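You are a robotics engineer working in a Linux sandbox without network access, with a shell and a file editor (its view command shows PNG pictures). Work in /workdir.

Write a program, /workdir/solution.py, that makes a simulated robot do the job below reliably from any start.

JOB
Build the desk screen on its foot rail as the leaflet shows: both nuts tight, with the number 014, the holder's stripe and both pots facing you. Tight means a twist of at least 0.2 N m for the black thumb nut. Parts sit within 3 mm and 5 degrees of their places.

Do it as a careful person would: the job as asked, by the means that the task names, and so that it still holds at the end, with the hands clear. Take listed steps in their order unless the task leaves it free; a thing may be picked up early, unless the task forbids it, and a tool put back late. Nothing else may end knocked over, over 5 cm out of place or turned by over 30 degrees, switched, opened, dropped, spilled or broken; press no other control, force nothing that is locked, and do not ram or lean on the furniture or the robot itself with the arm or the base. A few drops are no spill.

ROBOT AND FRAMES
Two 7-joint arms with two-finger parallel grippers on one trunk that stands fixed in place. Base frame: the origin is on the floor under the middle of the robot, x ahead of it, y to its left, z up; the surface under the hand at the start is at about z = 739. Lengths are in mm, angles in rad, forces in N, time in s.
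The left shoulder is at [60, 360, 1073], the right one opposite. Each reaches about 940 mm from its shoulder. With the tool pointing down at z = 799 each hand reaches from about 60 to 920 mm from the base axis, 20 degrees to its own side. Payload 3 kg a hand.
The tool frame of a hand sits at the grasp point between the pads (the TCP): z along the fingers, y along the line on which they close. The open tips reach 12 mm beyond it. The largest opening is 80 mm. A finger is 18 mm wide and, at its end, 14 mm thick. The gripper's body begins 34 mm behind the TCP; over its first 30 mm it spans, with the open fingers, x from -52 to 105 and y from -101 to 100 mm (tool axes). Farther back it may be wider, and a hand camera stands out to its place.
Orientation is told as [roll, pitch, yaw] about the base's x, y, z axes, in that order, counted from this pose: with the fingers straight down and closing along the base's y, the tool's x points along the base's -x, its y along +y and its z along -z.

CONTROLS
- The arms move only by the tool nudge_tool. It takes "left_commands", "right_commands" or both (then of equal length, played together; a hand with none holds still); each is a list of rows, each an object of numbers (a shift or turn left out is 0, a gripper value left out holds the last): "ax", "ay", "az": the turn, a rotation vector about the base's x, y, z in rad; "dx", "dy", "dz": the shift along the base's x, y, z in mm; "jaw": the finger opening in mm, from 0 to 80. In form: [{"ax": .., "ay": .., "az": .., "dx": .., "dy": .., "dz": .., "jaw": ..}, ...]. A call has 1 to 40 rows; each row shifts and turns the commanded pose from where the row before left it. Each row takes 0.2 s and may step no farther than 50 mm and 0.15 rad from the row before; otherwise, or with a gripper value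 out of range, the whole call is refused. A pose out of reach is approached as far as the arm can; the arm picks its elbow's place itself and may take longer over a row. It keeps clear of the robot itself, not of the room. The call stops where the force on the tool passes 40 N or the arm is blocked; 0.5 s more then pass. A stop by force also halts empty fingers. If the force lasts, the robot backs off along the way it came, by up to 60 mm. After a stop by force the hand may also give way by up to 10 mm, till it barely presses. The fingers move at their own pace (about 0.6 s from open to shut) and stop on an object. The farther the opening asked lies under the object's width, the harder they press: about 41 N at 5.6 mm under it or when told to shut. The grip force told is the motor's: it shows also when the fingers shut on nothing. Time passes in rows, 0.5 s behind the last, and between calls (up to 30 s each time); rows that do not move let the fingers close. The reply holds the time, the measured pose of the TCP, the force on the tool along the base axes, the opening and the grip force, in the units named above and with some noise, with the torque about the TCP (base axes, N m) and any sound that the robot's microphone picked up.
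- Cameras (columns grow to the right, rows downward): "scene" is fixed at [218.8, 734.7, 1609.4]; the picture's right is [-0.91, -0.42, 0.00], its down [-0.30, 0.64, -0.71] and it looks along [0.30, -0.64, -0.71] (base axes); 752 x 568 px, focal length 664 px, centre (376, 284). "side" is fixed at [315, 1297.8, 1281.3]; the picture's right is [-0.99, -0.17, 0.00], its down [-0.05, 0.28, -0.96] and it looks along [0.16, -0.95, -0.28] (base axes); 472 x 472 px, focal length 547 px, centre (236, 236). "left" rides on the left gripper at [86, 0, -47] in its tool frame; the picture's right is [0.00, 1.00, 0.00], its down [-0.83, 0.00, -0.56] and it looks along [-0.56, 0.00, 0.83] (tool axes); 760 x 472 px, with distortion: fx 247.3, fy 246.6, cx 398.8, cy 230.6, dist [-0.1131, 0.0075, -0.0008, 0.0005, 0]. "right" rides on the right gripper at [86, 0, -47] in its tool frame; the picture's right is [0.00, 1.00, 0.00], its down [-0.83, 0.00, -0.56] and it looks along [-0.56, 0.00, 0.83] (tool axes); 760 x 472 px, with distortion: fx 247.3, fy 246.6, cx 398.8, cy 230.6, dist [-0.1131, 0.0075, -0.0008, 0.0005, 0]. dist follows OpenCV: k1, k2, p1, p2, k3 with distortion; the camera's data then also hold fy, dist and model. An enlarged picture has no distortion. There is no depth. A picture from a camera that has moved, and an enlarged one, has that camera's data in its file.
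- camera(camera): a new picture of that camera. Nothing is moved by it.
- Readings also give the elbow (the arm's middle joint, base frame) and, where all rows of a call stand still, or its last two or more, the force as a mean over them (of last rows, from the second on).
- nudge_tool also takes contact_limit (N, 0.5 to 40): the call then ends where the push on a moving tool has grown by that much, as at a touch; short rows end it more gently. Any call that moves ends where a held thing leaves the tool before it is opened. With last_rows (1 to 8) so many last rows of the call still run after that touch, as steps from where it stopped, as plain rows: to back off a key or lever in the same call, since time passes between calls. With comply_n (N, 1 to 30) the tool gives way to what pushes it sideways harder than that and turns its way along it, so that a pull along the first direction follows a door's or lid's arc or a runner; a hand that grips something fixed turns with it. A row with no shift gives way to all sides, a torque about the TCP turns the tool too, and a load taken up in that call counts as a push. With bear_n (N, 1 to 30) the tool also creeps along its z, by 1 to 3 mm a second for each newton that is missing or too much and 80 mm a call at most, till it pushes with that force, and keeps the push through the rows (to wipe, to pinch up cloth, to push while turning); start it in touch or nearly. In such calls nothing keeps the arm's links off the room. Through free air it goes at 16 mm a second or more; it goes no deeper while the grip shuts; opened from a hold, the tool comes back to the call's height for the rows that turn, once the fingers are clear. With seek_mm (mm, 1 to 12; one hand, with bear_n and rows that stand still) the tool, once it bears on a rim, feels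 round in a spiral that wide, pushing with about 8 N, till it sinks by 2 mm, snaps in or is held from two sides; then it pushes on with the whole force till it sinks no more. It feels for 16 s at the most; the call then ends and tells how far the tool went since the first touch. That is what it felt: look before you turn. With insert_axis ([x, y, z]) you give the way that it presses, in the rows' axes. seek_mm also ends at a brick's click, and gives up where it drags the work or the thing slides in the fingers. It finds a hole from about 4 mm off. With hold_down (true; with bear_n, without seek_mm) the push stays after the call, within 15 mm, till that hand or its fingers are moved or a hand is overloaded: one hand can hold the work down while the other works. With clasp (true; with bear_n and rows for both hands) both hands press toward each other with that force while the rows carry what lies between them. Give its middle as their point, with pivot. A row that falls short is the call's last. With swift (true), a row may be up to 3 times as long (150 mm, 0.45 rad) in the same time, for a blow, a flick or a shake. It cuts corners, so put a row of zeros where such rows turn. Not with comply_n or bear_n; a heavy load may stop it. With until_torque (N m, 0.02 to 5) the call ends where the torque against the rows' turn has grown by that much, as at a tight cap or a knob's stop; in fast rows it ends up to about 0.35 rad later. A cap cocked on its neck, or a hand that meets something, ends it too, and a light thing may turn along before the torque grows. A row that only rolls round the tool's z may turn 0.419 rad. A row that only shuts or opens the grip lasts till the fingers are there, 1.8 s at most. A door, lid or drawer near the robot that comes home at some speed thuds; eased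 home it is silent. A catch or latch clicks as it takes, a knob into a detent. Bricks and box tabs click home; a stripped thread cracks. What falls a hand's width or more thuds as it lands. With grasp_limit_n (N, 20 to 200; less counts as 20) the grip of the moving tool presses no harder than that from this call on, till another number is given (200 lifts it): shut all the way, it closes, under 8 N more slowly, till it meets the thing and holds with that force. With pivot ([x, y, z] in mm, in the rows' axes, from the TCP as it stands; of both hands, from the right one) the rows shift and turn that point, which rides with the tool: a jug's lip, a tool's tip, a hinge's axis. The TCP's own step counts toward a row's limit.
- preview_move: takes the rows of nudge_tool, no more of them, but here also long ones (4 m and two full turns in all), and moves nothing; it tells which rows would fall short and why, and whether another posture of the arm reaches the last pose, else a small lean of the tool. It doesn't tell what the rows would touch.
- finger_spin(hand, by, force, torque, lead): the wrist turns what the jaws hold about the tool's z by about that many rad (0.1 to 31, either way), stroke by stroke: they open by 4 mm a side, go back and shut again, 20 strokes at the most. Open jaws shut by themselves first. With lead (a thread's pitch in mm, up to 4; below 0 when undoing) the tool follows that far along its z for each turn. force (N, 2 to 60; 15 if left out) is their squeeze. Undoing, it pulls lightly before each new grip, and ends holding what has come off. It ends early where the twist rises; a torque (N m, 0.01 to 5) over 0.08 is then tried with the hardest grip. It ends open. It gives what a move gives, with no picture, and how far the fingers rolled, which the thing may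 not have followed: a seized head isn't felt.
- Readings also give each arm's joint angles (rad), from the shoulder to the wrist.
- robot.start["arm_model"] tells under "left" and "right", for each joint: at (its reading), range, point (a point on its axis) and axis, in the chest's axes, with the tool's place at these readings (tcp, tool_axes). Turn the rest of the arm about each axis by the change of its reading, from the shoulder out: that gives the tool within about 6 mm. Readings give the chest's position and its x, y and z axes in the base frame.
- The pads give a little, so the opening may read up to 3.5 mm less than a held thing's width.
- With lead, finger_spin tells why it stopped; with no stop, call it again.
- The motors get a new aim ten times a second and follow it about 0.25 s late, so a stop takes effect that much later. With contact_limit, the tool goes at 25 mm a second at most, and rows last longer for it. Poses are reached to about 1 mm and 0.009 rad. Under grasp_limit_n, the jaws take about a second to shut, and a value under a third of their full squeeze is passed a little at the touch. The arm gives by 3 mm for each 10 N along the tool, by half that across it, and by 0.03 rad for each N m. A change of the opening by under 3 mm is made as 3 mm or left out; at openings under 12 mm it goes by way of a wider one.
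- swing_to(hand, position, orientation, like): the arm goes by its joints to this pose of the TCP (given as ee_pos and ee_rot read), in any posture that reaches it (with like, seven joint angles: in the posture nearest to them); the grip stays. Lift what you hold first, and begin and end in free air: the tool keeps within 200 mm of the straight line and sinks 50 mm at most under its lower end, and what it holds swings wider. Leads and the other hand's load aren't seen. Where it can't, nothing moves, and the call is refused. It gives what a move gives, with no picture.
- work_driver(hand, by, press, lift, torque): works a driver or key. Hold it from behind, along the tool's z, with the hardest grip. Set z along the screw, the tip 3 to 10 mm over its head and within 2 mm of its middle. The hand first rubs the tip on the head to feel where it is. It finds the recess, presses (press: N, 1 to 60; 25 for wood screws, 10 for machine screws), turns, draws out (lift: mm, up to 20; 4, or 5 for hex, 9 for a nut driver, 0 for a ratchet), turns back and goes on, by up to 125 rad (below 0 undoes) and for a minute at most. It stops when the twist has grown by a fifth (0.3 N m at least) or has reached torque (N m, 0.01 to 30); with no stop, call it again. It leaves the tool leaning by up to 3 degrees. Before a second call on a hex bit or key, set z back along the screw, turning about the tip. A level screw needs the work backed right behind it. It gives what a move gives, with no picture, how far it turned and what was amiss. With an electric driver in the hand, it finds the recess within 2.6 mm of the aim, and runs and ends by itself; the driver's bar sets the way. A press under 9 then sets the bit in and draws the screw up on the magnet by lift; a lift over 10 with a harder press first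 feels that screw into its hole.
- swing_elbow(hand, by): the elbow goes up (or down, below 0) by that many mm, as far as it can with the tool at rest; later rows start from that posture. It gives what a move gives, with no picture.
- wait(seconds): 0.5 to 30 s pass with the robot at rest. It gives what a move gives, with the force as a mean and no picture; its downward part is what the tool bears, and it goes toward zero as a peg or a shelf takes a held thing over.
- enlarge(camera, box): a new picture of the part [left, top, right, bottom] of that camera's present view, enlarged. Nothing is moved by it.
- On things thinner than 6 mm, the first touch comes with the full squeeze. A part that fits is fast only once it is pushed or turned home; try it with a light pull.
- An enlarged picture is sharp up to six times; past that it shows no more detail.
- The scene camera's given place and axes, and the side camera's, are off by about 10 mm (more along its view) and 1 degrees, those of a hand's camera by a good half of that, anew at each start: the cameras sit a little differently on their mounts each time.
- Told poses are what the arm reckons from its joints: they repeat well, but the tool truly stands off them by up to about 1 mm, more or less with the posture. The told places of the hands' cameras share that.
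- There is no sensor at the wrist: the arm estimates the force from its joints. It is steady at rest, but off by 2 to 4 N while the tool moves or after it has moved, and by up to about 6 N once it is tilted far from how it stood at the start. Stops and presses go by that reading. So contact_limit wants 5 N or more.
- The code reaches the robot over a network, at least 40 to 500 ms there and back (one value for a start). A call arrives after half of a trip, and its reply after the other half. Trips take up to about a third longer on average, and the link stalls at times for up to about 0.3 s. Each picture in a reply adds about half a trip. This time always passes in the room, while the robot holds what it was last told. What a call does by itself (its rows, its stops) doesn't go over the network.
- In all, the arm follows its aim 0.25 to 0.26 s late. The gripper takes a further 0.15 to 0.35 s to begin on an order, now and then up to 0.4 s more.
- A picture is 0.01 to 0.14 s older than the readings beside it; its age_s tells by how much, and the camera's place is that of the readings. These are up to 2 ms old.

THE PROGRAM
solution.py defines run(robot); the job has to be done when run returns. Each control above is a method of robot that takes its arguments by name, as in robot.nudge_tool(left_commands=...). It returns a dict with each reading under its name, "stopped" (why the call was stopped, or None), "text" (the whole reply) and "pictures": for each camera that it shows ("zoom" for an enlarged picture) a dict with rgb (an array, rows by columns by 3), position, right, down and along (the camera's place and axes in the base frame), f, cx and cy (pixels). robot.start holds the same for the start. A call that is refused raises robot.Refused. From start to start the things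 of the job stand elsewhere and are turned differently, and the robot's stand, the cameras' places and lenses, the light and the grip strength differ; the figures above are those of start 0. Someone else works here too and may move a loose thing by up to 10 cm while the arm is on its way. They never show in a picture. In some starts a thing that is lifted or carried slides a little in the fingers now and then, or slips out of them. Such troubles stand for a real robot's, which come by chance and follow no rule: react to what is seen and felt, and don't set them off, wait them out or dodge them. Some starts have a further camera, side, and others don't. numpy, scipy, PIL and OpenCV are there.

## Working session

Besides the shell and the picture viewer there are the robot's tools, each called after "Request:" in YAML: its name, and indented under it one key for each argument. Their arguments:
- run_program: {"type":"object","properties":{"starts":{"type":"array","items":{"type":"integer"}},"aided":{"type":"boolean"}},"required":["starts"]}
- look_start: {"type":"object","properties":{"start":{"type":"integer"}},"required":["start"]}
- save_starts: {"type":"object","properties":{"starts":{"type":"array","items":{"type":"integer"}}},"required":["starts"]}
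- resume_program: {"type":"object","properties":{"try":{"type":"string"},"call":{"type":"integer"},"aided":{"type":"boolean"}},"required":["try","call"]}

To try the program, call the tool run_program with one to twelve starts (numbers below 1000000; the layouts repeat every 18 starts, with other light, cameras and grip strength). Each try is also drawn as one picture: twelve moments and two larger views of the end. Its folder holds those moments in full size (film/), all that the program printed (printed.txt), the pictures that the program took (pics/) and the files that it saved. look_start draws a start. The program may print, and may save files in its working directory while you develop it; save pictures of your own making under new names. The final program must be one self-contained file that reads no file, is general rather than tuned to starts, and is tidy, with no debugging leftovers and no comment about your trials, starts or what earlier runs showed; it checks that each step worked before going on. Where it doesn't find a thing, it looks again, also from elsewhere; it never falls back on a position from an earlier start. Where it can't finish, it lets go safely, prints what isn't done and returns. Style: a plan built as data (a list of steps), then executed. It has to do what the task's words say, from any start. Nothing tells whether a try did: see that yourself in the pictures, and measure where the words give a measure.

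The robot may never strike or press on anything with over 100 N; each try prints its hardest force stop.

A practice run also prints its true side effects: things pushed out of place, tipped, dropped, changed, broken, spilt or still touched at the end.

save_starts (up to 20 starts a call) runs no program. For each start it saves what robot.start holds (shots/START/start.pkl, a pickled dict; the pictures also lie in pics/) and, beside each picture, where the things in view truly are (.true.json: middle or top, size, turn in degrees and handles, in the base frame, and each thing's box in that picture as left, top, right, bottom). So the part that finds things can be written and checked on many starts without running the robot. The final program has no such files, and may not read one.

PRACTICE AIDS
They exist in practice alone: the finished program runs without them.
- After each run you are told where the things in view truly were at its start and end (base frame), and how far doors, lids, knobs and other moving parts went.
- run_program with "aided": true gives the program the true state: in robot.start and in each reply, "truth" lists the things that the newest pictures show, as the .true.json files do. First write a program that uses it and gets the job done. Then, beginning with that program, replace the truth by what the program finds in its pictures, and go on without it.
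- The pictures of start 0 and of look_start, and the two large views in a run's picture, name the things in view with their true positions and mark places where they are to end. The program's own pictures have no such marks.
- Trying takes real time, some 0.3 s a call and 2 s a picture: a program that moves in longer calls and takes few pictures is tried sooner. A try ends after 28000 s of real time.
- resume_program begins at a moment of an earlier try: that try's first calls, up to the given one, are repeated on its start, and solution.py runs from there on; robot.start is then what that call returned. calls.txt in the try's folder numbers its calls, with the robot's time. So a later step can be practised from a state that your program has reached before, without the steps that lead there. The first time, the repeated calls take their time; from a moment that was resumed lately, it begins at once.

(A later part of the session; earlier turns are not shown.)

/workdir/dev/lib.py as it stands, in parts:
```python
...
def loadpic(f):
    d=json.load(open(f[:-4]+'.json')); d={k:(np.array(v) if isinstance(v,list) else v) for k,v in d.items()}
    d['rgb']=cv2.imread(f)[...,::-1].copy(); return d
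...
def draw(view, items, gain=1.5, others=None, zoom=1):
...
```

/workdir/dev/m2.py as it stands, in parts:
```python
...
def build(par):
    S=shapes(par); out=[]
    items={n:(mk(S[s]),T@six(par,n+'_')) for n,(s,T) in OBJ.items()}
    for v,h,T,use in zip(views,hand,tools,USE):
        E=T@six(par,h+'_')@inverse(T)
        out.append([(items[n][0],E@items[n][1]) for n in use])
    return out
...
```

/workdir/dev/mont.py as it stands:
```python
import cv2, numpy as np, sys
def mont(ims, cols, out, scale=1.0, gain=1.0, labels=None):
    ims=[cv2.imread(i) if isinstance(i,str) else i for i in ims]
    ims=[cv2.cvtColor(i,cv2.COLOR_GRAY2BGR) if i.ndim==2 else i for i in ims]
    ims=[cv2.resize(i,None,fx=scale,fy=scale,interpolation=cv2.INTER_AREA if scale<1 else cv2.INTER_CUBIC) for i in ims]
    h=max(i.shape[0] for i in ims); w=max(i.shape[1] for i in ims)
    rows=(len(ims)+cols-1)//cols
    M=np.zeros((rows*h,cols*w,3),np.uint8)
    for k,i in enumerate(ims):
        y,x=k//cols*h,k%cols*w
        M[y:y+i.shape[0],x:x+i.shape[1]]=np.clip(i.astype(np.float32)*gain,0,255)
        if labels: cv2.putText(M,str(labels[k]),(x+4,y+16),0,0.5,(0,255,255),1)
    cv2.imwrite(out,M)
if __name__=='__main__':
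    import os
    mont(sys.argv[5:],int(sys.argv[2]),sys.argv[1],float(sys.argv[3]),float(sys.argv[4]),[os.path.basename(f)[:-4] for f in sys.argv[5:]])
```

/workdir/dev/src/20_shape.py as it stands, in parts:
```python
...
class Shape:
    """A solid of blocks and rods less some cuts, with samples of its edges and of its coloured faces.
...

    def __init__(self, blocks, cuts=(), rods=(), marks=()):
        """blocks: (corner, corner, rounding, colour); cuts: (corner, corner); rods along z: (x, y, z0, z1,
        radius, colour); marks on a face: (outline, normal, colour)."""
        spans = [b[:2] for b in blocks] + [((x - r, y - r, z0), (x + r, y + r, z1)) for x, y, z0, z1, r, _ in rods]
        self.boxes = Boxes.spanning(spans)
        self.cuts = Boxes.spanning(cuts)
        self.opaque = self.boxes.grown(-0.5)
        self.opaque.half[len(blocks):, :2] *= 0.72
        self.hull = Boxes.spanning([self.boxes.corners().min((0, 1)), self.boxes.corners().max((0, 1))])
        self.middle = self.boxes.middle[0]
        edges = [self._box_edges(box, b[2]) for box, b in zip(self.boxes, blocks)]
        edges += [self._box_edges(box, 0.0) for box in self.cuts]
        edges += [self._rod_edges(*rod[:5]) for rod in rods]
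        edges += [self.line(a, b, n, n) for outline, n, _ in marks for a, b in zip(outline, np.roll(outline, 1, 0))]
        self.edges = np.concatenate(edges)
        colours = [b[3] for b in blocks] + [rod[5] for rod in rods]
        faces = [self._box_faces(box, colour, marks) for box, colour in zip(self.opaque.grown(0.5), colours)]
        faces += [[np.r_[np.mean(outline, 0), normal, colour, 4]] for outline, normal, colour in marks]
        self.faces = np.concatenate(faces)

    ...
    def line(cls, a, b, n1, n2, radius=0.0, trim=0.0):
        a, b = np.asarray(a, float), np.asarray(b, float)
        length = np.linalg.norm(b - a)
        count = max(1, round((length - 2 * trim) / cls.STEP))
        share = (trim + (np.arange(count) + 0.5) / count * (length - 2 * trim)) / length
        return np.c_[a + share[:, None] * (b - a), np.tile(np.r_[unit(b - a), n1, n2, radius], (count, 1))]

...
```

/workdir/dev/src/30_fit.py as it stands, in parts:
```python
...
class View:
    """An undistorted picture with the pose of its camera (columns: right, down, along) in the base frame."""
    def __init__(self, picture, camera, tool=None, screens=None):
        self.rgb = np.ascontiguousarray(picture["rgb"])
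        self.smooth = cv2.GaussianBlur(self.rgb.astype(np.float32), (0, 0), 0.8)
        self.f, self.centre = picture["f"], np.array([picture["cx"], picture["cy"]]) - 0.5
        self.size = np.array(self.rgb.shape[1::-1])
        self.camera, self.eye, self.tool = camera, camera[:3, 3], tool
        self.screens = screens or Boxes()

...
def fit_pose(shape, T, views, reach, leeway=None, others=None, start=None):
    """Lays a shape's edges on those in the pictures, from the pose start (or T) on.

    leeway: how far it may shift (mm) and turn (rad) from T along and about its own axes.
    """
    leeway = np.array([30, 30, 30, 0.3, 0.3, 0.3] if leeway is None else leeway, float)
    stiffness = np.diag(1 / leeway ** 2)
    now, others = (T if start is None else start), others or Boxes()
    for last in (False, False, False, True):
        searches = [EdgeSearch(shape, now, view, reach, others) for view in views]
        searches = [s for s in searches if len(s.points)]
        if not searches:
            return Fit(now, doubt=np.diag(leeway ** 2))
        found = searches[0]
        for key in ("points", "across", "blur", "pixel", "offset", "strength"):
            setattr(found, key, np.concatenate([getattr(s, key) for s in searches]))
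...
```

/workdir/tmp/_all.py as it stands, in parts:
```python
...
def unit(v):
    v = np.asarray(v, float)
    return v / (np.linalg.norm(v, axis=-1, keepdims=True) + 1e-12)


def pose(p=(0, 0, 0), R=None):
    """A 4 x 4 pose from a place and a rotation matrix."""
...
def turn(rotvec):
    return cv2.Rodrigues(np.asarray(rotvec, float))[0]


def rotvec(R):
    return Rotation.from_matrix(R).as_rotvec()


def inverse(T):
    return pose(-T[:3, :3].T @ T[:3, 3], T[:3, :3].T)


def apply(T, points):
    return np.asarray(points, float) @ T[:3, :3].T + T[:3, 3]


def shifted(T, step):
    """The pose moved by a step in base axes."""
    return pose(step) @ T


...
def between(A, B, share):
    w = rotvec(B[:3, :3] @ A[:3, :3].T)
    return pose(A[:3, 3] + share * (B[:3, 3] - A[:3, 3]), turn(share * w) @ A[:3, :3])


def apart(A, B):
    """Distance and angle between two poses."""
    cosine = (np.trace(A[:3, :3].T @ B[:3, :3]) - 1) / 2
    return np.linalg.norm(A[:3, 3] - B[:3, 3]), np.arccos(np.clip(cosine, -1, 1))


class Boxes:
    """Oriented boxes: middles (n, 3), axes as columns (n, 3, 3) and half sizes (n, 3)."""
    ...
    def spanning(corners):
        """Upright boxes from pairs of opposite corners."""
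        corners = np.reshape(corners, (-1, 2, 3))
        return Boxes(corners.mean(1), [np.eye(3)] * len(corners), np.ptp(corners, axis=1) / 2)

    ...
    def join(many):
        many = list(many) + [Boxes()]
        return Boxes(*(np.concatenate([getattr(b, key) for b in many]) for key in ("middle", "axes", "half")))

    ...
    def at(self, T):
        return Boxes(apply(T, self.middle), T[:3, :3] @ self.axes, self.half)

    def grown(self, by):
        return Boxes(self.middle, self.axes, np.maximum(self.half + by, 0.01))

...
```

View /workdir/tmp/a.png

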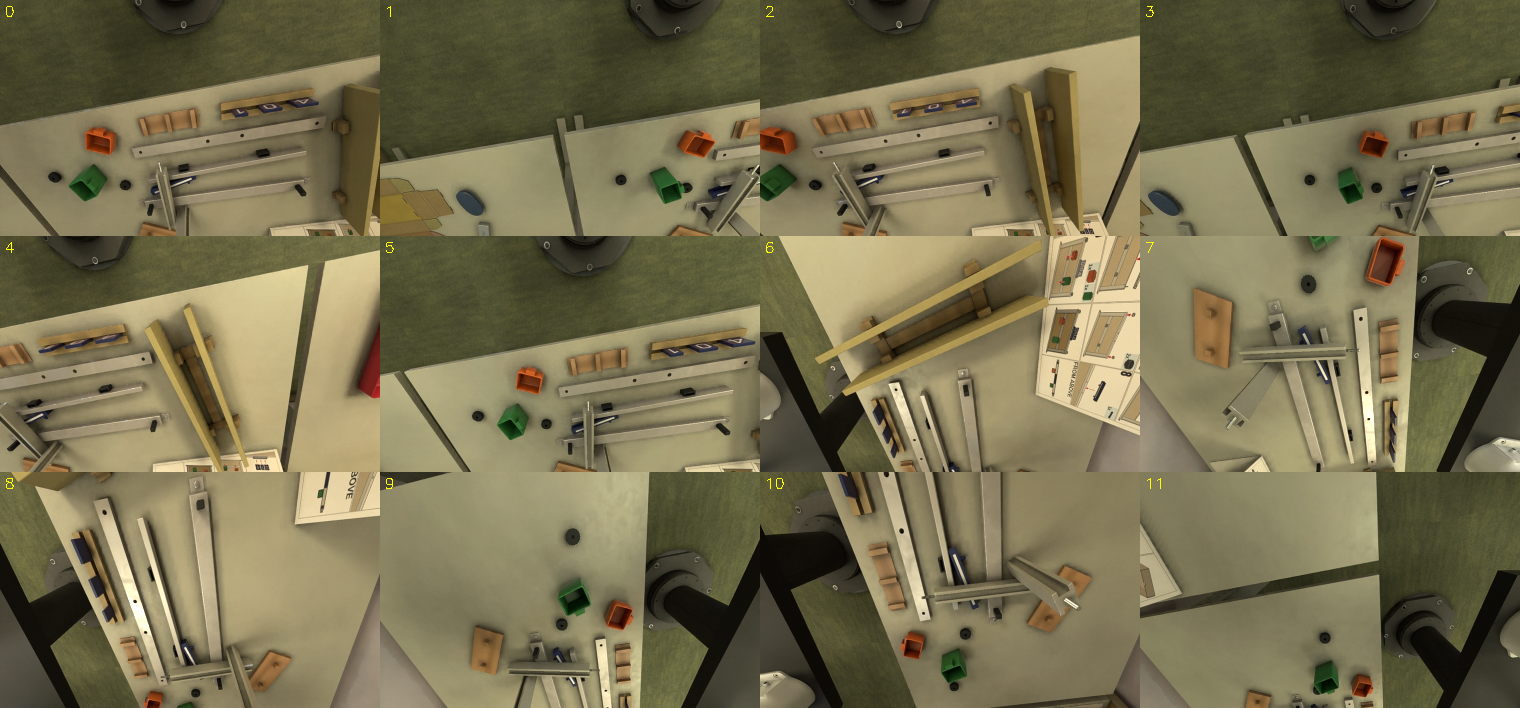

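```bash
cd /workdir; python3 - <<'E'
import pickle,numpy as np
np.set_printoptions(precision=3,suppress=True,linewidth=170)
s=pickle.load(open('shots/4/start.pkl','rb'))
print([k for k in s]); m=s['arm_model']['left']
for k,v in m.items(): print(k,np.array(v) if not isinstance(v,str) else v)
print(s['left_ee_pos'],s['left_elbow'],s['chest position'],s['left_joint angles'])
print({k:(v if k!='rgb' else 0) for k,v in s['pictures']['left'].items()})
E
cat runs/008_start4/pics/005_zoom.json; head -c 600 runs/008_start4/calls.txt
```

```text
['stopped', 'text', 't', 'left_ee_pos', 'left_ee_rot', 'left_ft_force', 'left_torque', 'left_gripper_width', 'left_grip_force', 'left_joint angles', 'left_elbow', 'right_ee_pos', 'right_ee_rot', 'right_ft_force', 'right_torque', 'right_gripper_width', 'right_grip_force', 'right_joint angles', 'right_elbow', 'chest position', 'chest axes', 'pictures', 'arm_model']
at [ 0.402 -0.118  0.098  2.074  0.012  1.185  0.495]
range [[-2.862  2.862]
 [-1.728  1.728]
 [-2.862  2.862]
 [ 0.105  3.037]
 [-2.862  2.862]
 [-0.576  3.124]
 [-3.648  2.077]]
point [[ 60.  360.    0. ]
 [ 60.  360.    0. ]
 [ 25.7 374.6 313.8]
 [ 97.6 335.3 323.5]
 [437.6 150.8 255.5]
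 [437.6 150.8 255.5]
 [515.1 109.  148.6]]
axis [[ 0.     0.    -1.   ]
 [ 0.392  0.92   0.   ]
 [ 0.109 -0.046 -0.993]
 [ 0.479  0.878  0.011]
 [-0.816  0.44   0.376]
 [ 0.475  0.88   0.   ]
 [-0.001  0.     1.   ]]
slides [False False False False False False False]
tcp [515.1 109.   48.6]
tool_axes [[-1.    -0.001 -0.001]
 [-0.001  1.     0.   ]
 [ 0.001  0.    -1.   ]]
[515.1, 109.1, 1121.5] [98.1, 335.0, 1395.9] [0.1, -0.1, 1072.9] [0.403, -0.119, 0.098, 2.073, 0.012, 1.185, 0.496]
{'position': array([ 430. ,  109.2, 1169.8]), 'right': array([-0.001,  1.   ,  0.   ]), 'down': array([0.826, 0.001, 0.563]), 'along': array([ 0.563,  0.001, -0.826]), 'f': 247.3, 'cx': 398.8, 'cy': 230.6, 'fy': 246.6, 'dist': array([-0.113,  0.007, -0.001,  0.001,  0.   ]), 'model': 'radial', 'age_s': 0.039, 'rgb': 0}
{"position": [368.6, 560.6, 1083.9], "right": [-0.0001, 1.0, -0.0004], "down": [0.9953, 0.0002, 0.0977], "along": [0.0977, -0.0003, -0.9953], "f": 500.2, "cx": 809.2, "cy": -121.8, "age_s": 0.03}1 1.5 s nudge_tool
2 4.5 s nudge_tool
3 6.5 s nudge_tool
4 6.7 s enlarge
5 7.1 s enlarge
6 9.6 s nudge_tool
7 9.9 s enlarge
8 10.3 s enlarge
9 12.8 s nudge_tool
10 13.1 s enlarge
11 13.5 s enlarge
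12 15.8 s nudge_tool
13 18.3 s nudge_tool
14 21.0 s nudge_tool
15 21.2 s enlarge
16 21.6 s enlarge
17 24.1 s nudge_tool
18 24.4 s enlarge
19 24.8 s enlarge
20 27.4 s nudge_tool
21 27.6 s enlarge
22 28.1 s enlarge
23 30.4 s nudge_tool
24 31.9 s nudge_tool
25 34.1 s nudge_tool
26 34.4 s enlarge
27 37.3 s nudge_tool
28 37.6 s enlarge
29 40.6 s nudge_tool
30 40.9 s enlarge
31 42.2 s nudge_tool
32 45.1 s 
```

```bash
cd /workdir/dev; python3 - <<'E'
from lib import *
fp=pickle.load(open('/workdir/tmp/finger0.pkl','rb')); m=pickle.load(open('/workdir/tmp/m2.pkl','rb'))
C=inverse(pose([-0.22,0,-2.66],turn([0,0.009,0])))
for k in 'ABCDEFGHIJKLMOPQRST':
    p=np.mean([[fp[s+k+c] for c in 'xyz'] for s in 'mp'],0); print(k,np.round(apply(C,p),2).tolist(),end='; ')
print(); print({k:round(v,4) for k,v in fp.items() if k[0] in 'lr'})
E
cat > src/25_parts.py <<'E'
# ---------------------------------------------------------------- the parts, in mm at the usual size
# A part's x runs along the screen to the robot's right, its y away from the robot, its z up from its underside.

RAIL_TOP, SPIGOT_X, SPIGOT_TOP = 15.8, 205.5, 56.0
POST_TOP, STUD_TOP, PANEL_TOP, POCKET_RAIL_TOP, TOP_RAIL_TOP = 222.3, 248.0, 95.2, 30.0, 14.0
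POCKET_X, POCKET_TOP, PEG_X, SLOT_FLOOR = 100.2, 22.1, 38.1, 6.0
TILES = {"tile 0": (-40.2, 17.8), "tile 1": (-2.0, 12.8), "tile 4": (38.2, 19.8)}  # the slot's x, half the width
POTS = {"caddy": (-POCKET_X, 38.0, ORANGE), "cup": (POCKET_X, 75.0, GREEN)}
SIDES = (-1, 1)


def ring(x, z, radius):
    angles = np.linspace(0, 2 * np.pi, 12, endpoint=False)
    return np.c_[x + radius * np.cos(angles), radius * np.sin(angles), np.full(12, z)]


def shapes_at(size):
    """The shape of each kind of part, for a kit of that relative size."""
    def pot(top, colour):
        return dict(blocks=[((-28, -22, 0), (28, 22, top), (1, 1, 4.7), colour),
                            ((-10, 22, top - 4), (10, 30, top), 0, colour),
                            ((-10, 27.1, top - 20), (10, 30, top - 4), 0, colour)],
                    cuts=[((-25.3, -19.3, 3), (25.3, 19.3, top))])

    stripe = np.array([(-55.5, -11.9, 5.6), (55.5, -11.9, 5.6), (55.5, -11.9, 14.5), (-55.5, -11.9, 14.5)])
    plans = {
        "foot rail": dict(blocks=[((-223.6, -16.1, 0), (223.6, 16.1, RAIL_TOP), 1.6, GREY)]
                          + [((k * SPIGOT_X - 5.85, -5.85, RAIL_TOP), (k * SPIGOT_X + 5.85, 5.85, SPIGOT_TOP), 1.5, BLACK)
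                             for k in SIDES]
                          + [((k * 223.6, -11.9, 0), (k * 245.5, 11.9, 2.5), 0, GREY) for k in SIDES]),
        "post": dict(blocks=[((-16, -12, 0), (16, 12, POST_TOP), 1, GREY)],
                     cuts=[((k * 9.1, -6.4, 0), (k * 16, 6.4, POST_TOP)) for k in SIDES],
                     rods=[(0, 0, POST_TOP, STUD_TOP, 2.8, GREY)]),
        "panel": dict(blocks=[((-195.6, -6.05, 0), (195.6, 6.05, PANEL_TOP), 1, WOOD)]),
        "pocket rail": dict(blocks=[((-195.6, -6, 0), (195.6, 6, POCKET_RAIL_TOP), 1.1, GREY)]
                            + [((k * POCKET_X - 13.4, -17.1, 2), (k * POCKET_X + 13.4, -6, POCKET_TOP), 0.5, BLACK)
                               for k in SIDES],
                            cuts=[((k * POCKET_X - 10.4, -14, 4), (k * POCKET_X + 10.4, -9, POCKET_TOP)) for k in SIDES]),
        "top rail": dict(blocks=[((-223.5, -13.1, 0), (223.5, 13.1, TOP_RAIL_TOP), 0, GREY)],
                         marks=[(ring(k * x, TOP_RAIL_TOP, r), Z, BLACK) for k in SIDES
                                for x, r in ((SPIGOT_X, 3.9), (PEG_X, 2.8))]),
        "nut": dict(rods=[(0, 0, 0, 16, 13.5, BLACK)], marks=[(ring(0, 16, 3.35), Z, BLACK)]),
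        "holder": dict(blocks=[((-66, -11.9, 0), (66, 11.9, 21), 1.3, BLUE)],
                       cuts=[((x - half - 0.6, -3.4 / size, SLOT_FLOOR), (x + half + 0.6, 3.4 / size, 21))
                             for x, half in TILES.values()],
                       rods=[(k * PEG_X, 0, -6, 0, 2.4, BLUE) for k in SIDES], marks=[(stripe, -Y, WHITE)]),
        **{name: dict(blocks=[((-half, -3 / size, 0), (half, 3 / size, 52), 0.7, BLUE)])
           for name, (_, half) in TILES.items()},
        **{name: pot(top, colour) for name, (_, top, colour) in POTS.items()},
    }
    return {kind: Shape(size, **plan) for kind, plan in plans.items()}


@dataclass(eq=False)
class Part:
    name: str
    kind: str
    shape: Shape
    pose: np.ndarray = None
    fixed: bool = False  # built into the screen

    @property
    def boxes(self):
        return self.shape.boxes.at(self.pose)

    @property
    def middle(self):
        return apply(self.pose, self.shape.middle)
E
python3 - <<'E'
import re
p='/workdir/dev/src/20_shape.py'; s=open(p).read()
s=s.replace('''    def __init__(self, blocks, cuts=(), rods=(), marks=()):
        """blocks: (corner, corner, rounding, colour); cuts: (corner, corner); rods along z: (x, y, z0, z1,
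        radius, colour); marks on a face: (outline, normal, colour)."""
''','''    def __init__(self, size, blocks=(), cuts=(), rods=(), marks=()):
        """blocks: (corner, corner, rounding, colour); cuts: (corner, corner); rods along z: (x, y, z0, z1,
        radius, colour); marks on a face: (outline, normal, colour). All lengths are multiplied by size."""
        blocks = [(*size * np.array(b[:2], float), *b[2:]) for b in blocks]
        cuts = size * np.array(cuts, float)
        rods = [(*size * np.array(rod[:5], float), rod[5]) for rod in rods]
        marks = [(size * outline, normal, colour) for outline, normal, colour in marks]
''')
s+='''

class Wire:
    """Bare lines that are always in sight."""

    def __init__(self, lines):
        self.edges = np.concatenate([Shape.line(a, b, X, X, trim=0.5) for a, b in lines])
        self.middle = np.zeros(3)

    @staticmethod
    def outline(eye, edges):
        return edges[:, :3], np.zeros(len(edges)), np.ones(len(edges), bool)
'''
open(p,'w').write(s)
E
```

```text
A [8.53, 8.2, 10.03]; B [8.44, 0.0, 9.93]; C [8.86, 9.34, 8.59]; D [8.91, 9.31, -5.66]; E [9.12, 7.87, -6.02]; F [-8.45, 8.1, -5.68]; G [-8.58, 0.02, -5.4]; H [-8.82, 0.0, 0.58]; I [9.07, 14.09, 8.75]; J [9.14, 14.13, -5.65]; K [9.43, 15.02, -5.68]; L [9.72, 24.62, -20.74]; M [9.75, 17.4, -21.74]; O [9.34, 15.9, -22.45]; P [9.36, 12.5, -22.49]; Q [10.53, 11.72, -22.53]; R [10.36, 11.35, -28.21]; S [10.16, 25.26, -21.15]; T [10.17, 25.36, -30.25]; 
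{'lx': np.float64(-1.8694), 'ly': np.float64(0.0955), 'lz': np.float64(0.5478), 'la': np.float64(-0.0023), 'lb': np.float64(-0.0034), 'lc': np.float64(0.012), 'rx': np.float64(6.9082), 'ry': np.float64(-2.5117), 'rz': np.float64(2.2917), 'ra': np.float64(-0.0041), 'rb': np.float64(-0.0093), 'rc': np.float64(-0.0115)}
```

```bash
cd /workdir/dev; cat > src/40_arm.py <<'E'
# ---------------------------------------------------------------- the arms

DOWN = np.diag([-1.0, 1.0, -1.0])  # the tool's axes at zero roll, pitch and yaw
OPEN = 80.0


def pointing(yaw, pitch=0.0):
    return turn(yaw * Z) @ turn(pitch * Y) @ DOWN


def hand_boxes(opening):
    """The gripper in its tool frame: six boxes of the fingers, then its body, its plug, its camera and its flange."""
    fingers = [((-half, k * (opening / 2 + inner), z0), (half, k * (opening / 2 + outer), z1)) for k in SIDES
               for half, inner, outer, z0, z1 in ((9, 0, 14.5, -6, 12), (9.5, 6, 20.5, -14, -6), (10.5, 11, 26, -34, -14))]
    return Boxes.spanning(fingers + [((-31, -102, -100), (31, 102, -34)), ((-53, -17, -80), (-31, 17, -34)),
                                     ((31, -18, -85), (108, 18, -36)), ((-48, -62, -160), (48, 62, -100))])


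def finger_lines(opening):
    """The edges of both fingers that the hand's camera sees."""
    lines = np.array([((8.3, 8.2, 10.0), (8.2, 0, 9.95)), ((8.6, 9.3, 8.6), (8.65, 9.3, -5.65)),
                      ((8.9, 7.9, -6.0), (-8.7, 8.1, -5.7)), ((-8.7, 8.1, -5.7), (-8.8, 0, -5.4)),
                      ((-8.8, 0, -5.4), (-9.05, 0, 0.6)), ((8.8, 14.1, 8.75), (8.9, 14.15, -5.65)),
                      ((9.2, 15.0, -5.7), (9.5, 24.6, -20.75)), ((8.9, 7.9, -6.0), (9.5, 17.4, -21.75)),
                      ((9.1, 15.9, -22.45), (9.1, 12.5, -22.5)), ((10.3, 11.7, -22.55), (10.1, 11.35, -28.2)),
                      ((9.9, 25.25, -21.15), (9.9, 25.35, -30.25))]) + opening / 2 * Y
    return Wire(np.concatenate([lines, lines * (1, -1, 1)]))


class Chain:
    """An arm's kinematics, for many postures at once."""

    def __init__(self, model, chest, tool):
        self.rest, self.limits = np.array(model["at"]), np.array(model["range"])
        self.points, self.axes, self.tool = np.array(model["point"]) + chest, unit(model["axis"]), tool
        self.skew = np.cross(np.eye(3), self.axes[:, None])
        self.shoulder = self.points[0]

    def forward(self, joints):
        """The tool's poses, and the points and axes of the joints."""
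        count = len(joints)
        R, p = np.tile(np.eye(3), (count, 1, 1)), np.zeros((count, 3))
        change = (joints - self.rest)[..., None, None]
        turns = np.eye(3) + np.sin(change) * self.skew + (1 - np.cos(change)) * (self.skew @ self.skew)
        points, axes = np.zeros((2, count, 7, 3))
        for k in range(7):
            points[:, k], axes[:, k] = R @ self.points[k] + p, R @ self.axes[k]
            R = R @ turns[:, k]
            p = points[:, k] - R @ self.points[k]
        tools = np.tile(np.eye(4), (count, 1, 1))
        tools[:, :3, :3], tools[:, :3, 3] = R, p
        return tools @ self.tool, points, axes

    def solve(self, goals, joints, rounds, easy=None):
        """Postures for the goals, by least motion from the given ones or drawn toward the posture easy.

        Also tells how much room each has (rad) to the joints' limits and to a straight arm; below 0 it fails.
        """
        for remaining in range(rounds, -1, -1):
            tools, points, axes = self.forward(joints)
            error = np.c_[(goals[:, :3, 3] - tools[:, :3, 3]) / 300,
                          rotvec(goals[:, :3, :3] @ tools[:, :3, :3].transpose(0, 2, 1))]
            if remaining:
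                J = np.concatenate([np.cross(axes, tools[:, None, :3, 3] - points) / 300, axes], 2).transpose(0, 2, 1)
                pull = np.zeros_like(joints)
                if easy is not None and remaining > 4:
                    tight = joints - np.clip(joints, self.limits[:, 0] + 0.6, self.limits[:, 1] - 0.6)
                    pull = 0.25 * (easy - joints) * (1, 0.3, 1, 0, 0.5, 0, 0) - 0.8 * tight
                rest = error[..., None] - J @ pull[..., None]
                step = pull + (J.transpose(0, 2, 1) @ np.linalg.solve(J @ J.transpose(0, 2, 1) + 2e-3 * np.eye(6), rest))[..., 0]
                step /= np.maximum(1, np.abs(step).max(1, keepdims=True) / 0.5)
                joints = np.clip(joints + step, *self.limits.T)
        room = np.minimum(joints - self.limits[:, 0], self.limits[:, 1] - joints).min(1)
        room = np.minimum(room, joints[:, 3] - 0.55)
        return joints, np.where(np.linalg.norm(error, axis=1) < 0.012, room, -1.0)

    def link_boxes(self, joints):
        """The wrist, the forearm and the upper arm, for each posture."""
        tools, points, axes = self.forward(joints)
        flange = tools[:, :3, 3] - 207 * tools[:, :3, 2]
        ends = np.stack([flange, points[:, 5], points[:, 3], points[:, 1]], 1)
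        along = unit(np.diff(ends, axis=1))
        side = unit(np.cross(along, np.stack([tools[:, :3, 2], axes[:, 3], axes[:, 3]], 1)))
        half = np.zeros(along.shape) + [(50, 65, 70), (55, 75, 75), (65, 75, 75)]
        half[..., 0] += np.linalg.norm(np.diff(ends, axis=1), axis=-1) / 2
        return Boxes((ends[:, 1:] + ends[:, :-1]) / 2, np.stack([along, side, np.cross(along, side)], -1), half)


def steps_along(start, path, stride, swing):
    """Poses from start through the path's corners, at most stride (mm) and swing (rad) apart."""
    poses = []
    for a, b in zip([start, *path], path):
        distance, angle = apart(a, b)
        count = max(1, int(np.ceil(max(distance / stride, angle / swing))))
        poses += [between(a, b, (k + 1) / count) for k in range(count)]
    return poses


class Hand:
    """One arm with its gripper and its camera."""

    def __init__(self, robot, name):
        self.robot, self.name = robot, name
        self.side = 1 if name == "left" else -1
        self.read(robot.start)
        self.aim, self.jaw = self.pose, OPEN
        self.chain = Chain(robot.start["arm_model"][name], robot.start["chest position"], self.pose)
        self.lens = robot.start["pictures"][name]
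        self.told_mount = self.mount = inverse(self.pose) @ self.told_camera(self.lens)
        self.load = self.grasp = None  # the part that it holds, and the tool's pose in that part's frame

    def read(self, reply):
        def reading(key):
            return np.array(reply[f"{self.name}_{key}"], float)
        self.pose = pose(reading("ee_pos"), Rotation.from_euler("xyz", reading("ee_rot")).as_matrix() @ DOWN)
        self.joints, self.width = reading("joint angles"), float(reading("gripper_width"))
        self.force, self.torque = reading("ft_force"), reading("torque")
        self.stopped, self.text = reply["stopped"], reply["text"]

    def rows(self, poses):
        rows = []
        for a, b in zip([self.aim, *poses], poses):
            step = np.r_[b[:3, 3] - a[:3, 3], rotvec(b[:3, :3] @ a[:3, :3].T)]
            rows.append(dict(zip(("dx", "dy", "dz", "ax", "ay", "az"), step.tolist())))
        return rows

    def play(self, poses, jaw=None, **options):
        """Plays one row for each pose. False if it was stopped."""
        for first in range(0, len(poses), 40):
            rows = self.rows(poses[first:first + 40])
            if jaw is not None:
                rows[0]["jaw"] = self.jaw = float(np.clip(jaw, 0, OPEN))
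            self.read(self.robot.nudge_tool(**{f"{self.name}_commands": rows}, **options))
            self.aim = poses[first:first + 40][-1]
            if self.stopped or "bear_n" in options or "comply_n" in options:
                self.aim = self.pose
            if self.stopped:
                return False
        return True

    def move(self, *path, stride=48.0, swing=0.145, **options):
        return self.play(steps_along(self.aim, path, stride, swing), **options)

    def set_jaw(self, opening, **options):
        return self.play([self.aim], jaw=opening, **options)

    def use(self, control, **arguments):
        """Calls one of the controls that move the arm by themselves."""
        self.read(getattr(self.robot, control)(hand=self.name, **arguments))
        self.aim = self.pose

    @staticmethod
    def told_camera(picture):
        left, _, right = np.linalg.svd(np.column_stack([picture[key] for key in ("right", "down", "along")]))
        return pose(picture["position"], left @ right)

    def pixels(self, points, tool):
        """Where points show in the camera's whole picture when the tool is there."""
        local = apply(inverse(tool @ self.mount), points)
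        flat = local[:, :2] / np.maximum(local[:, 2:], 0.3 * np.linalg.norm(local, axis=1, keepdims=True))
        r2 = (flat ** 2).sum(1, keepdims=True)
        k1, k2 = self.lens["dist"][:2]
        return flat * (1 + k1 * r2 + k2 * r2 ** 2) * self.lens["f"] + (self.lens["cx"], self.lens["cy"])

    def snap(self, box):
        picture = self.robot.enlarge(camera=self.name, box=[int(v) for v in box])["pictures"]["zoom"]
        self.pose = self.told_camera(picture) @ inverse(self.told_mount)
        own = hand_boxes(self.width)[:8].grown(1.0).at(self.pose)
        return View(picture, self.pose @ self.mount, self.pose, own)

    def look(self, points):
        """An enlarged view that takes in the points."""
        size = np.array(self.lens["rgb"].shape[1::-1])
        pixels = np.clip(self.pixels(points, self.pose), 0, size)
        extent = size * np.clip((np.ptp(pixels, axis=0) / size).max(), 1 / 6, 0.7)
        corner = np.clip((pixels.min(0) + pixels.max(0) - extent) / 2, 0, size - extent)
        return self.snap(np.r_[corner, corner + extent])

    def calibrate(self):
        """Finds how the camera truly sits on the hand, from the open fingers in its view."""
        fingers = finger_lines(OPEN)
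        ends = apply(self.pose, fingers.edges[:, :3])
        views = [self.look(np.concatenate([half + 12 * way for way in (X, -X, Y, -Y)])) for half in np.split(ends, 2)]
        for view in views:
            view.screens = Boxes()
        tool, leeway = self.pose, (8, 8, 8, 0.02, 0.01, 0.02)
        fits = [fit_pose(fingers, tool, views, 5, leeway, start=tool @ self.mount @ pose(step) @ inverse(self.mount))
                for step in itertools.product((0, -6, 6), (0, -6, 6), (0, -6, 6))]
        best = max(fits, key=lambda fit: fit.support * fit.samples)
        best = fit_pose(fingers, tool, views, 1, leeway, start=best.pose)
        self.mount = inverse(best.pose) @ tool @ self.mount
        return best.support > 0.5


def move_together(goals):
    """Moves both hands straight to their goals at once."""
    count = max(len(steps_along(hand.aim, [goal], 48, 0.145)) for hand, goal in goals.items())
    commands = {f"{hand.name}_commands": hand.rows([between(hand.aim, goal, (k + 1) / count) for k in range(count)])
                for hand, goal in goals.items()}
    reply = next(iter(goals)).robot.nudge_tool(**commands)
    for hand, goal in goals.items():
        hand.read(reply)
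        hand.aim = hand.pose if hand.stopped else goal
E
python3 - <<'E'
p='/workdir/dev/src/30_fit.py'; s=open(p).read()
s=s.replace("self.screens = screens or Boxes()","self.screens = Boxes() if screens is None else screens")
s=s.replace("now, others = (T if start is None else start), others or Boxes()","now, others = (T if start is None else start), (Boxes() if others is None else others)")
open(p,'w').write(s)
E
cat > build.sh <<'E'
#!/bin/bash
# build.sh [extra files appended]
cd /workdir/dev; python3 - "$@" <<'P'
import glob,sys
parts=[open(f).read().strip('\n') for f in sorted(glob.glob('src/*.py'))+sys.argv[1:]]
open('/workdir/solution.py','w').write('\n\n\n'.join(parts)+'\n')
P
python3 -c "import ast;ast.parse(open('/workdir/solution.py').read())"; wc -l /workdir/solution.py
E
chmod +x build.sh
cat > x_survey.py <<'E'
import pickle, time
def run(robot):
    L,R=hands=[Hand(robot,n) for n in ('left','right')]
    z=1160; q=np.pi/2
    move_together({h:pose((*h.pose[:2,3],z),DOWN) for h in hands})
    views=[]
    for i,(a,b) in enumerate([((480,60,0),(480,-480,0)),((480,270,0),(480,-270,0)),((480,480,0),(480,-60,0)),
                 ((640,500,-q),(620,-30,q)),((660,260,-q),(660,-260,q)),((620,30,-q),(640,-500,q))]):
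        G={h:pose((*g[:2],z),pointing(g[2])) for h,g in ((L,a),(R,b))}
        move_together(G)
        for h in hands:
            if apart(h.pose,G[h])[0]>2: print('short',i,h.name,apart(h.pose,G[h]))
            if i==0:
                t=time.time(); ok=h.calibrate(); d=h.mount@inverse(h.told_mount); print(h.name,ok,np.round(d[:3,3],1),np.round(rotvec(d[:3,:3]),4))
            views.append(h.snap([185,35,615,302]))
    for v in views: v.smooth=None
    pickle.dump(dict(views=[dict(rgb=cv2.imencode('.png',v.rgb)[1],f=v.f,centre=v.centre,camera=v.camera,tool=v.tool) for v in views],mounts=[h.mount for h in hands],told=[h.told_mount for h in hands]),open('survey.pkl','wb'))
E
./build.sh x_survey.py
```

```text
683 /workdir/solution.py
```

Request:
run_program:
  starts: [4,2]

```text
start 4: the program ran to its end; ended at 24 s after 23 calls; force stops 0; side effects: none; picture: runs/009_start4/film.png
truly, at the start (base frame, mm): grooved post middle [442.0, -432.0, 870.0], turned 161.0 degrees; grooved post middle [587.0, -538.0, 870.0], turned -87.0 degrees; cloth panel middle [612.0, 294.0, 802.0], turned -10.0 degrees; cloth panel middle [600.0, 225.0, 802.0], turned -10.0 degrees; pocket rail middle [515.0, -35.0, 761.0], turned -107.0 degrees; green pen cup middle [316.0, -464.0, 783.0], turned -46.0 degrees; orange clip caddy middle [785.0, -410.0, 765.0], turned -131.0 degrees; top rail middle [397.0, -99.0, 753.0], turned -97.0 degrees; blue number holder middle [325.0, -150.0, 764.0], turned -99.0 degrees; figure zero tile middle [357.0, 83.0, 776.0], turned -104.0 degrees; figure one tile middle [342.0, 25.0, 776.0], turned -104.0 degrees; figure four tile middle [372.0, 147.0, 776.0], turned -104.0 degrees; black thumb nut middle [678.0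, -340.0, 754.0], turned -63.0 degrees; black thumb nut middle [735.0, -252.0, 754.0], turned -68.0 degrees; post board middle [591.0, -439.0, 761.0], turned -97.0 degrees; tile stand middle [357.0, 83.0, 753.0], turned -104.0 degrees
truly, at the end (base frame, mm): grooved post middle [442.0, -432.0, 870.0], turned 161.0 degrees; grooved post middle [587.0, -538.0, 870.0], turned -87.0 degrees; cloth panel middle [612.0, 294.0, 802.0], turned -10.0 degrees; cloth panel middle [600.0, 225.0, 802.0], turned -10.0 degrees; pocket rail middle [515.0, -35.0, 761.0], turned -107.0 degrees; green pen cup middle [316.0, -464.0, 783.0], turned -46.0 degrees; orange clip caddy middle [785.0, -410.0, 765.0], turned -131.0 degrees; top rail middle [397.0, -99.0, 753.0], turned -97.0 degrees; blue number holder middle [325.0, -150.0, 764.0], turned -99.0 degrees; figure zero tile middle [357.0, 83.0, 776.0], turned -104.0 degrees; figure one tile middle [342.0, 25.0, 776.0], turned -104.0 degrees; figure four tile middle [372.0, 147.0, 776.0], turned -104.0 degrees; black thumb nut middle [678.0, -340.0, 754.0], turned -63.0 degrees; black thumb nut middle [735.0, -252.0, 754.0], turned -68.0 degrees; post board middle [591.0, -439.0, 761.0], turned -97.0 degrees
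left True [ 2.9 -0.3  3.5] [ 0.003  -0.0006 -0.0107]
right True [-6.7  2.5  0.3] [0.0025 0.002  0.0091]
short 2 left (np.float64(2.0976176963403304), np.float64(0.0))

start 2: the program ran to its end; ended at 22 s after 23 calls; force stops 0; side effects: none; picture: runs/009_start2/film.png
truly, at the start (base frame, mm): grooved post middle [568.0, -117.0, 854.0], turned -146.0 degrees; grooved post middle [614.0, -224.0, 751.0], turned -66.0 degrees; cloth panel middle [513.0, 416.0, 791.0], turned 28.0 degrees; cloth panel middle [544.0, 359.0, 791.0], turned 28.0 degrees; pocket rail middle [498.0, 16.0, 753.0], turned -80.0 degrees; green pen cup middle [708.0, -36.0, 774.0], turned 167.0 degrees; orange clip caddy middle [622.0, -397.0, 757.0], turned 65.0 degrees; top rail middle [442.0, 24.0, 746.0], turned -81.0 degrees; blue number holder middle [555.0, 72.0, 751.0], turned -96.0 degrees; figure zero tile middle [351.0, 146.0, 767.0], turned -72.0 degrees; figure one tile middle [368.0, 93.0, 767.0], turned -72.0 degrees; figure four tile middle [333.0, 203.0, 767.0], turned -72.0 degrees; black thumb nut middle [499.0, -259.0, 747.0], turned -103.0 degrees; black thumb nut middle [507.0, -366.0, 747.0], turned -88.0 degrees; tile stand middle [351.0, 146.0, 747.0], turned -72.0 degrees; post board middle [789.0, -184.0, 753.0], turned -57.0 degrees
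truly, at the end (base frame, mm): grooved post middle [568.0, -117.0, 854.0], turned -146.0 degrees; grooved post middle [614.0, -224.0, 751.0], turned -66.0 degrees; cloth panel middle [513.0, 416.0, 791.0], turned 28.0 degrees; cloth panel middle [544.0, 359.0, 791.0], turned 28.0 degrees; pocket rail middle [498.0, 16.0, 753.0], turned -80.0 degrees; green pen cup middle [708.0, -36.0, 774.0], turned 167.0 degrees; orange clip caddy middle [622.0, -397.0, 757.0], turned 65.0 degrees; top rail middle [442.0, 24.0, 746.0], turned -81.0 degrees; blue number holder middle [555.0, 72.0, 751.0], turned -96.0 degrees; figure zero tile middle [351.0, 146.0, 767.0], turned -72.0 degrees; figure one tile middle [368.0, 93.0, 767.0], turned -72.0 degrees; figure four tile middle [333.0, 203.0, 767.0], turned -72.0 degrees; black thumb nut middle [499.0, -259.0, 747.0], turned -103.0 degrees; black thumb nut middle [507.0, -366.0, 747.0], turned -88.0 degrees
left True [2.1 1.7 7.1] [-0.0095  0.0128  0.0045]
right False [-4.9 -5.2  4.2] [0.0439 0.0171 0.0039]
short 3 right (np.float64(2.3345235059857297), np.float64(0.0030731111585629695))
short 4 left (np.float64(2.118962010041735), np.float64(0.004029585762675944))
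short 5 left (np.float64(2.1424285285629066), np.float64(0.0026882687510963125))
```

```bash
cd /workdir; ls runs/009_start2/pics | grep zoom.png | head -8 | tr '\n' ' '; F=$(ls runs/009_start2/pics/*zoom.png | head -6); python3 dev/mont.py tmp/a.png 3 0.6 1.3 $F
```

```text
003_zoom.png 004_zoom.png 005_zoom.png 006_zoom.png 007_zoom.png 008_zoom.png 011_zoom.png 012_zoom.png 
```

View /workdir/tmp/a.png

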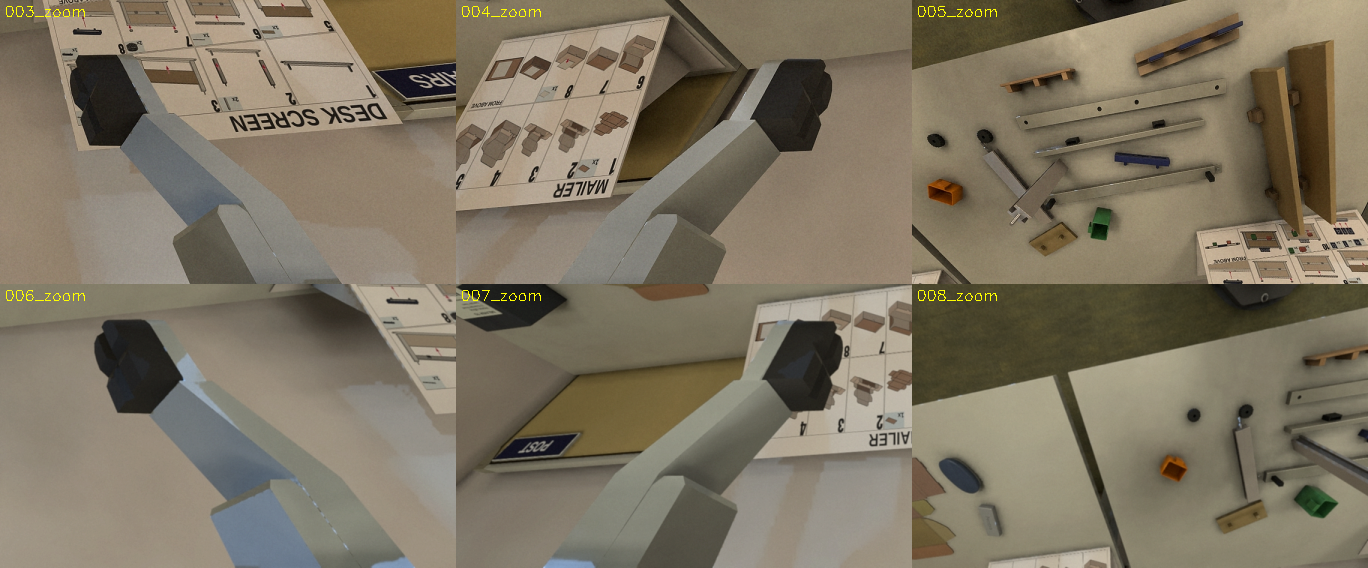

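```bash
cd /workdir/dev; cat > t.py <<'E'
from lib import *
def load(run,ids,h):
    d=f'/workdir/runs/{run}/pics/'
    S=pickle.load(open(f'/workdir/runs/{run}/survey.pkl','rb')); tm=S['told'][h]
    return [View(p,tm) for p in [loadpic(d+'%03d_zoom.png'%i) for i in ids]]
W=finger_lines(80); ims=[]
for run,ids,h in (('009_start2',(6,7),1),('009_start2',(3,4),0)):
    V=load(run,ids,h); m=V[0].camera
    t=time.time()
    fits=[fit_pose(W,np.eye(4),V,5,(8,8,8,.02,.01,.02),start=m@pose(st)@inverse(m)) for st in itertools.product((0,-6,6),(0,-6,6),(0,-6,6))]
    print(time.time()-t)
    for f in sorted(fits,key=lambda f:-f.support)[:5]: print(round(f.support,2),f.samples,f.pose[:3,3],rotvec(f.pose[:3,:3])*1000)
    f=max(fits,key=lambda f:f.support)
    ims+=[draw(v,[(W,np.eye(4)),(W,f.pose)],1.4) for v in V]
mont(ims,2,'/workdir/tmp/a.png',0.9)
E
python3 t.py
```

```text
0.22590065002441406
0.46 180 [ 4.93  5.05 -4.32] [-44.04 -18.86  -3.71]
0.43 180 [ 2.08 -0.98 -4.93] [12.67 -2.81 12.88]
0.42 180 [ 1.92  7.25 -4.81] [-5.72 -4.98 -1.3 ]
0.41 180 [ 0.95 -2.35 -3.42] [22.12 -3.89 -2.54]
0.39 180 [ 0.89 -2.24 -3.29] [26.11 -4.78  2.83]
0.23189401626586914
0.91 180 [-1.8  -1.44 -7.35] [  8.92 -12.51  -2.15]
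0.91 180 [-1.79 -1.45 -7.36] [  8.71 -12.72  -2.62]
0.57 180 [ 2.11 -3.67 -6.32] [-6.8   4.42 18.19]
0.52 180 [-3.29 -7.18 -4.81] [-24.25  -2.27   3.45]
0.51 180 [-3.02 -6.82 -4.92] [-23.18  -0.22  13.38]
```

View /workdir/tmp/a.png

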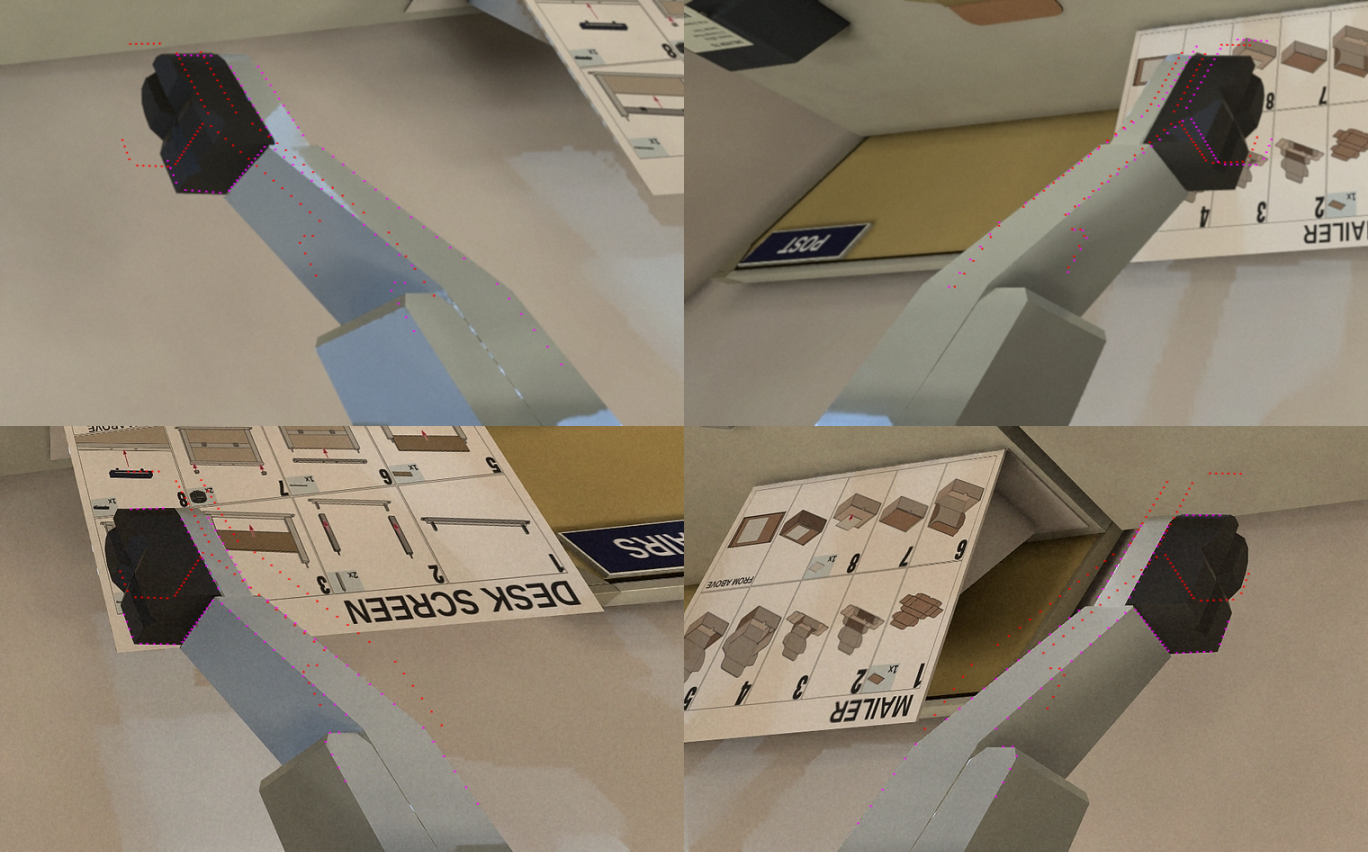

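```bash
cd /workdir/dev; python3 - <<'E'
p='src/40_arm.py'; s=open(p).read()
a=s.index("        tool, leeway = self.pose, (8, 8, 8"); b=s.index("def move_together")
s=s[:a]+'''        tool, shifts = self.pose, itertools.product(np.arange(-10.5, 11, 3.5), repeat=3)
        fits = [fit_pose(fingers, tool, views, 2.5, (8, 8, 8, 0.001, 0.001, 0.001), start=shifted(tool, shift))
                for shift in shifts if np.linalg.norm(shift) < 14]
        fits = [fit_pose(fingers, tool, views, 1.5, (8, 8, 8, 0.02, 0.01, 0.02), start=fit.pose)
                for fit in sorted(fits, key=lambda fit: -fit.support)[:8]]
        best = max(fits, key=lambda fit: fit.support)
        if best.support > 0.7:
            self.mount = inverse(best.pose) @ tool @ self.mount
        return best.support > 0.7


'''+s[b:]
s=s.replace('''hand.rows([between(hand.aim, goal, (k + 1) / count) for k in range(count)])
                for hand, goal in goals.items()}''','''
                hand.rows([between(hand.aim, goal, min(1, (k + 1) / count)) for k in range(count + 1)])
                for hand, goal in goals.items()}''').replace('_commands": \n','_commands":\n')
open(p,'w').write(s)
E
./build.sh x_survey.py
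```

```text
686 /workdir/solution.py
```

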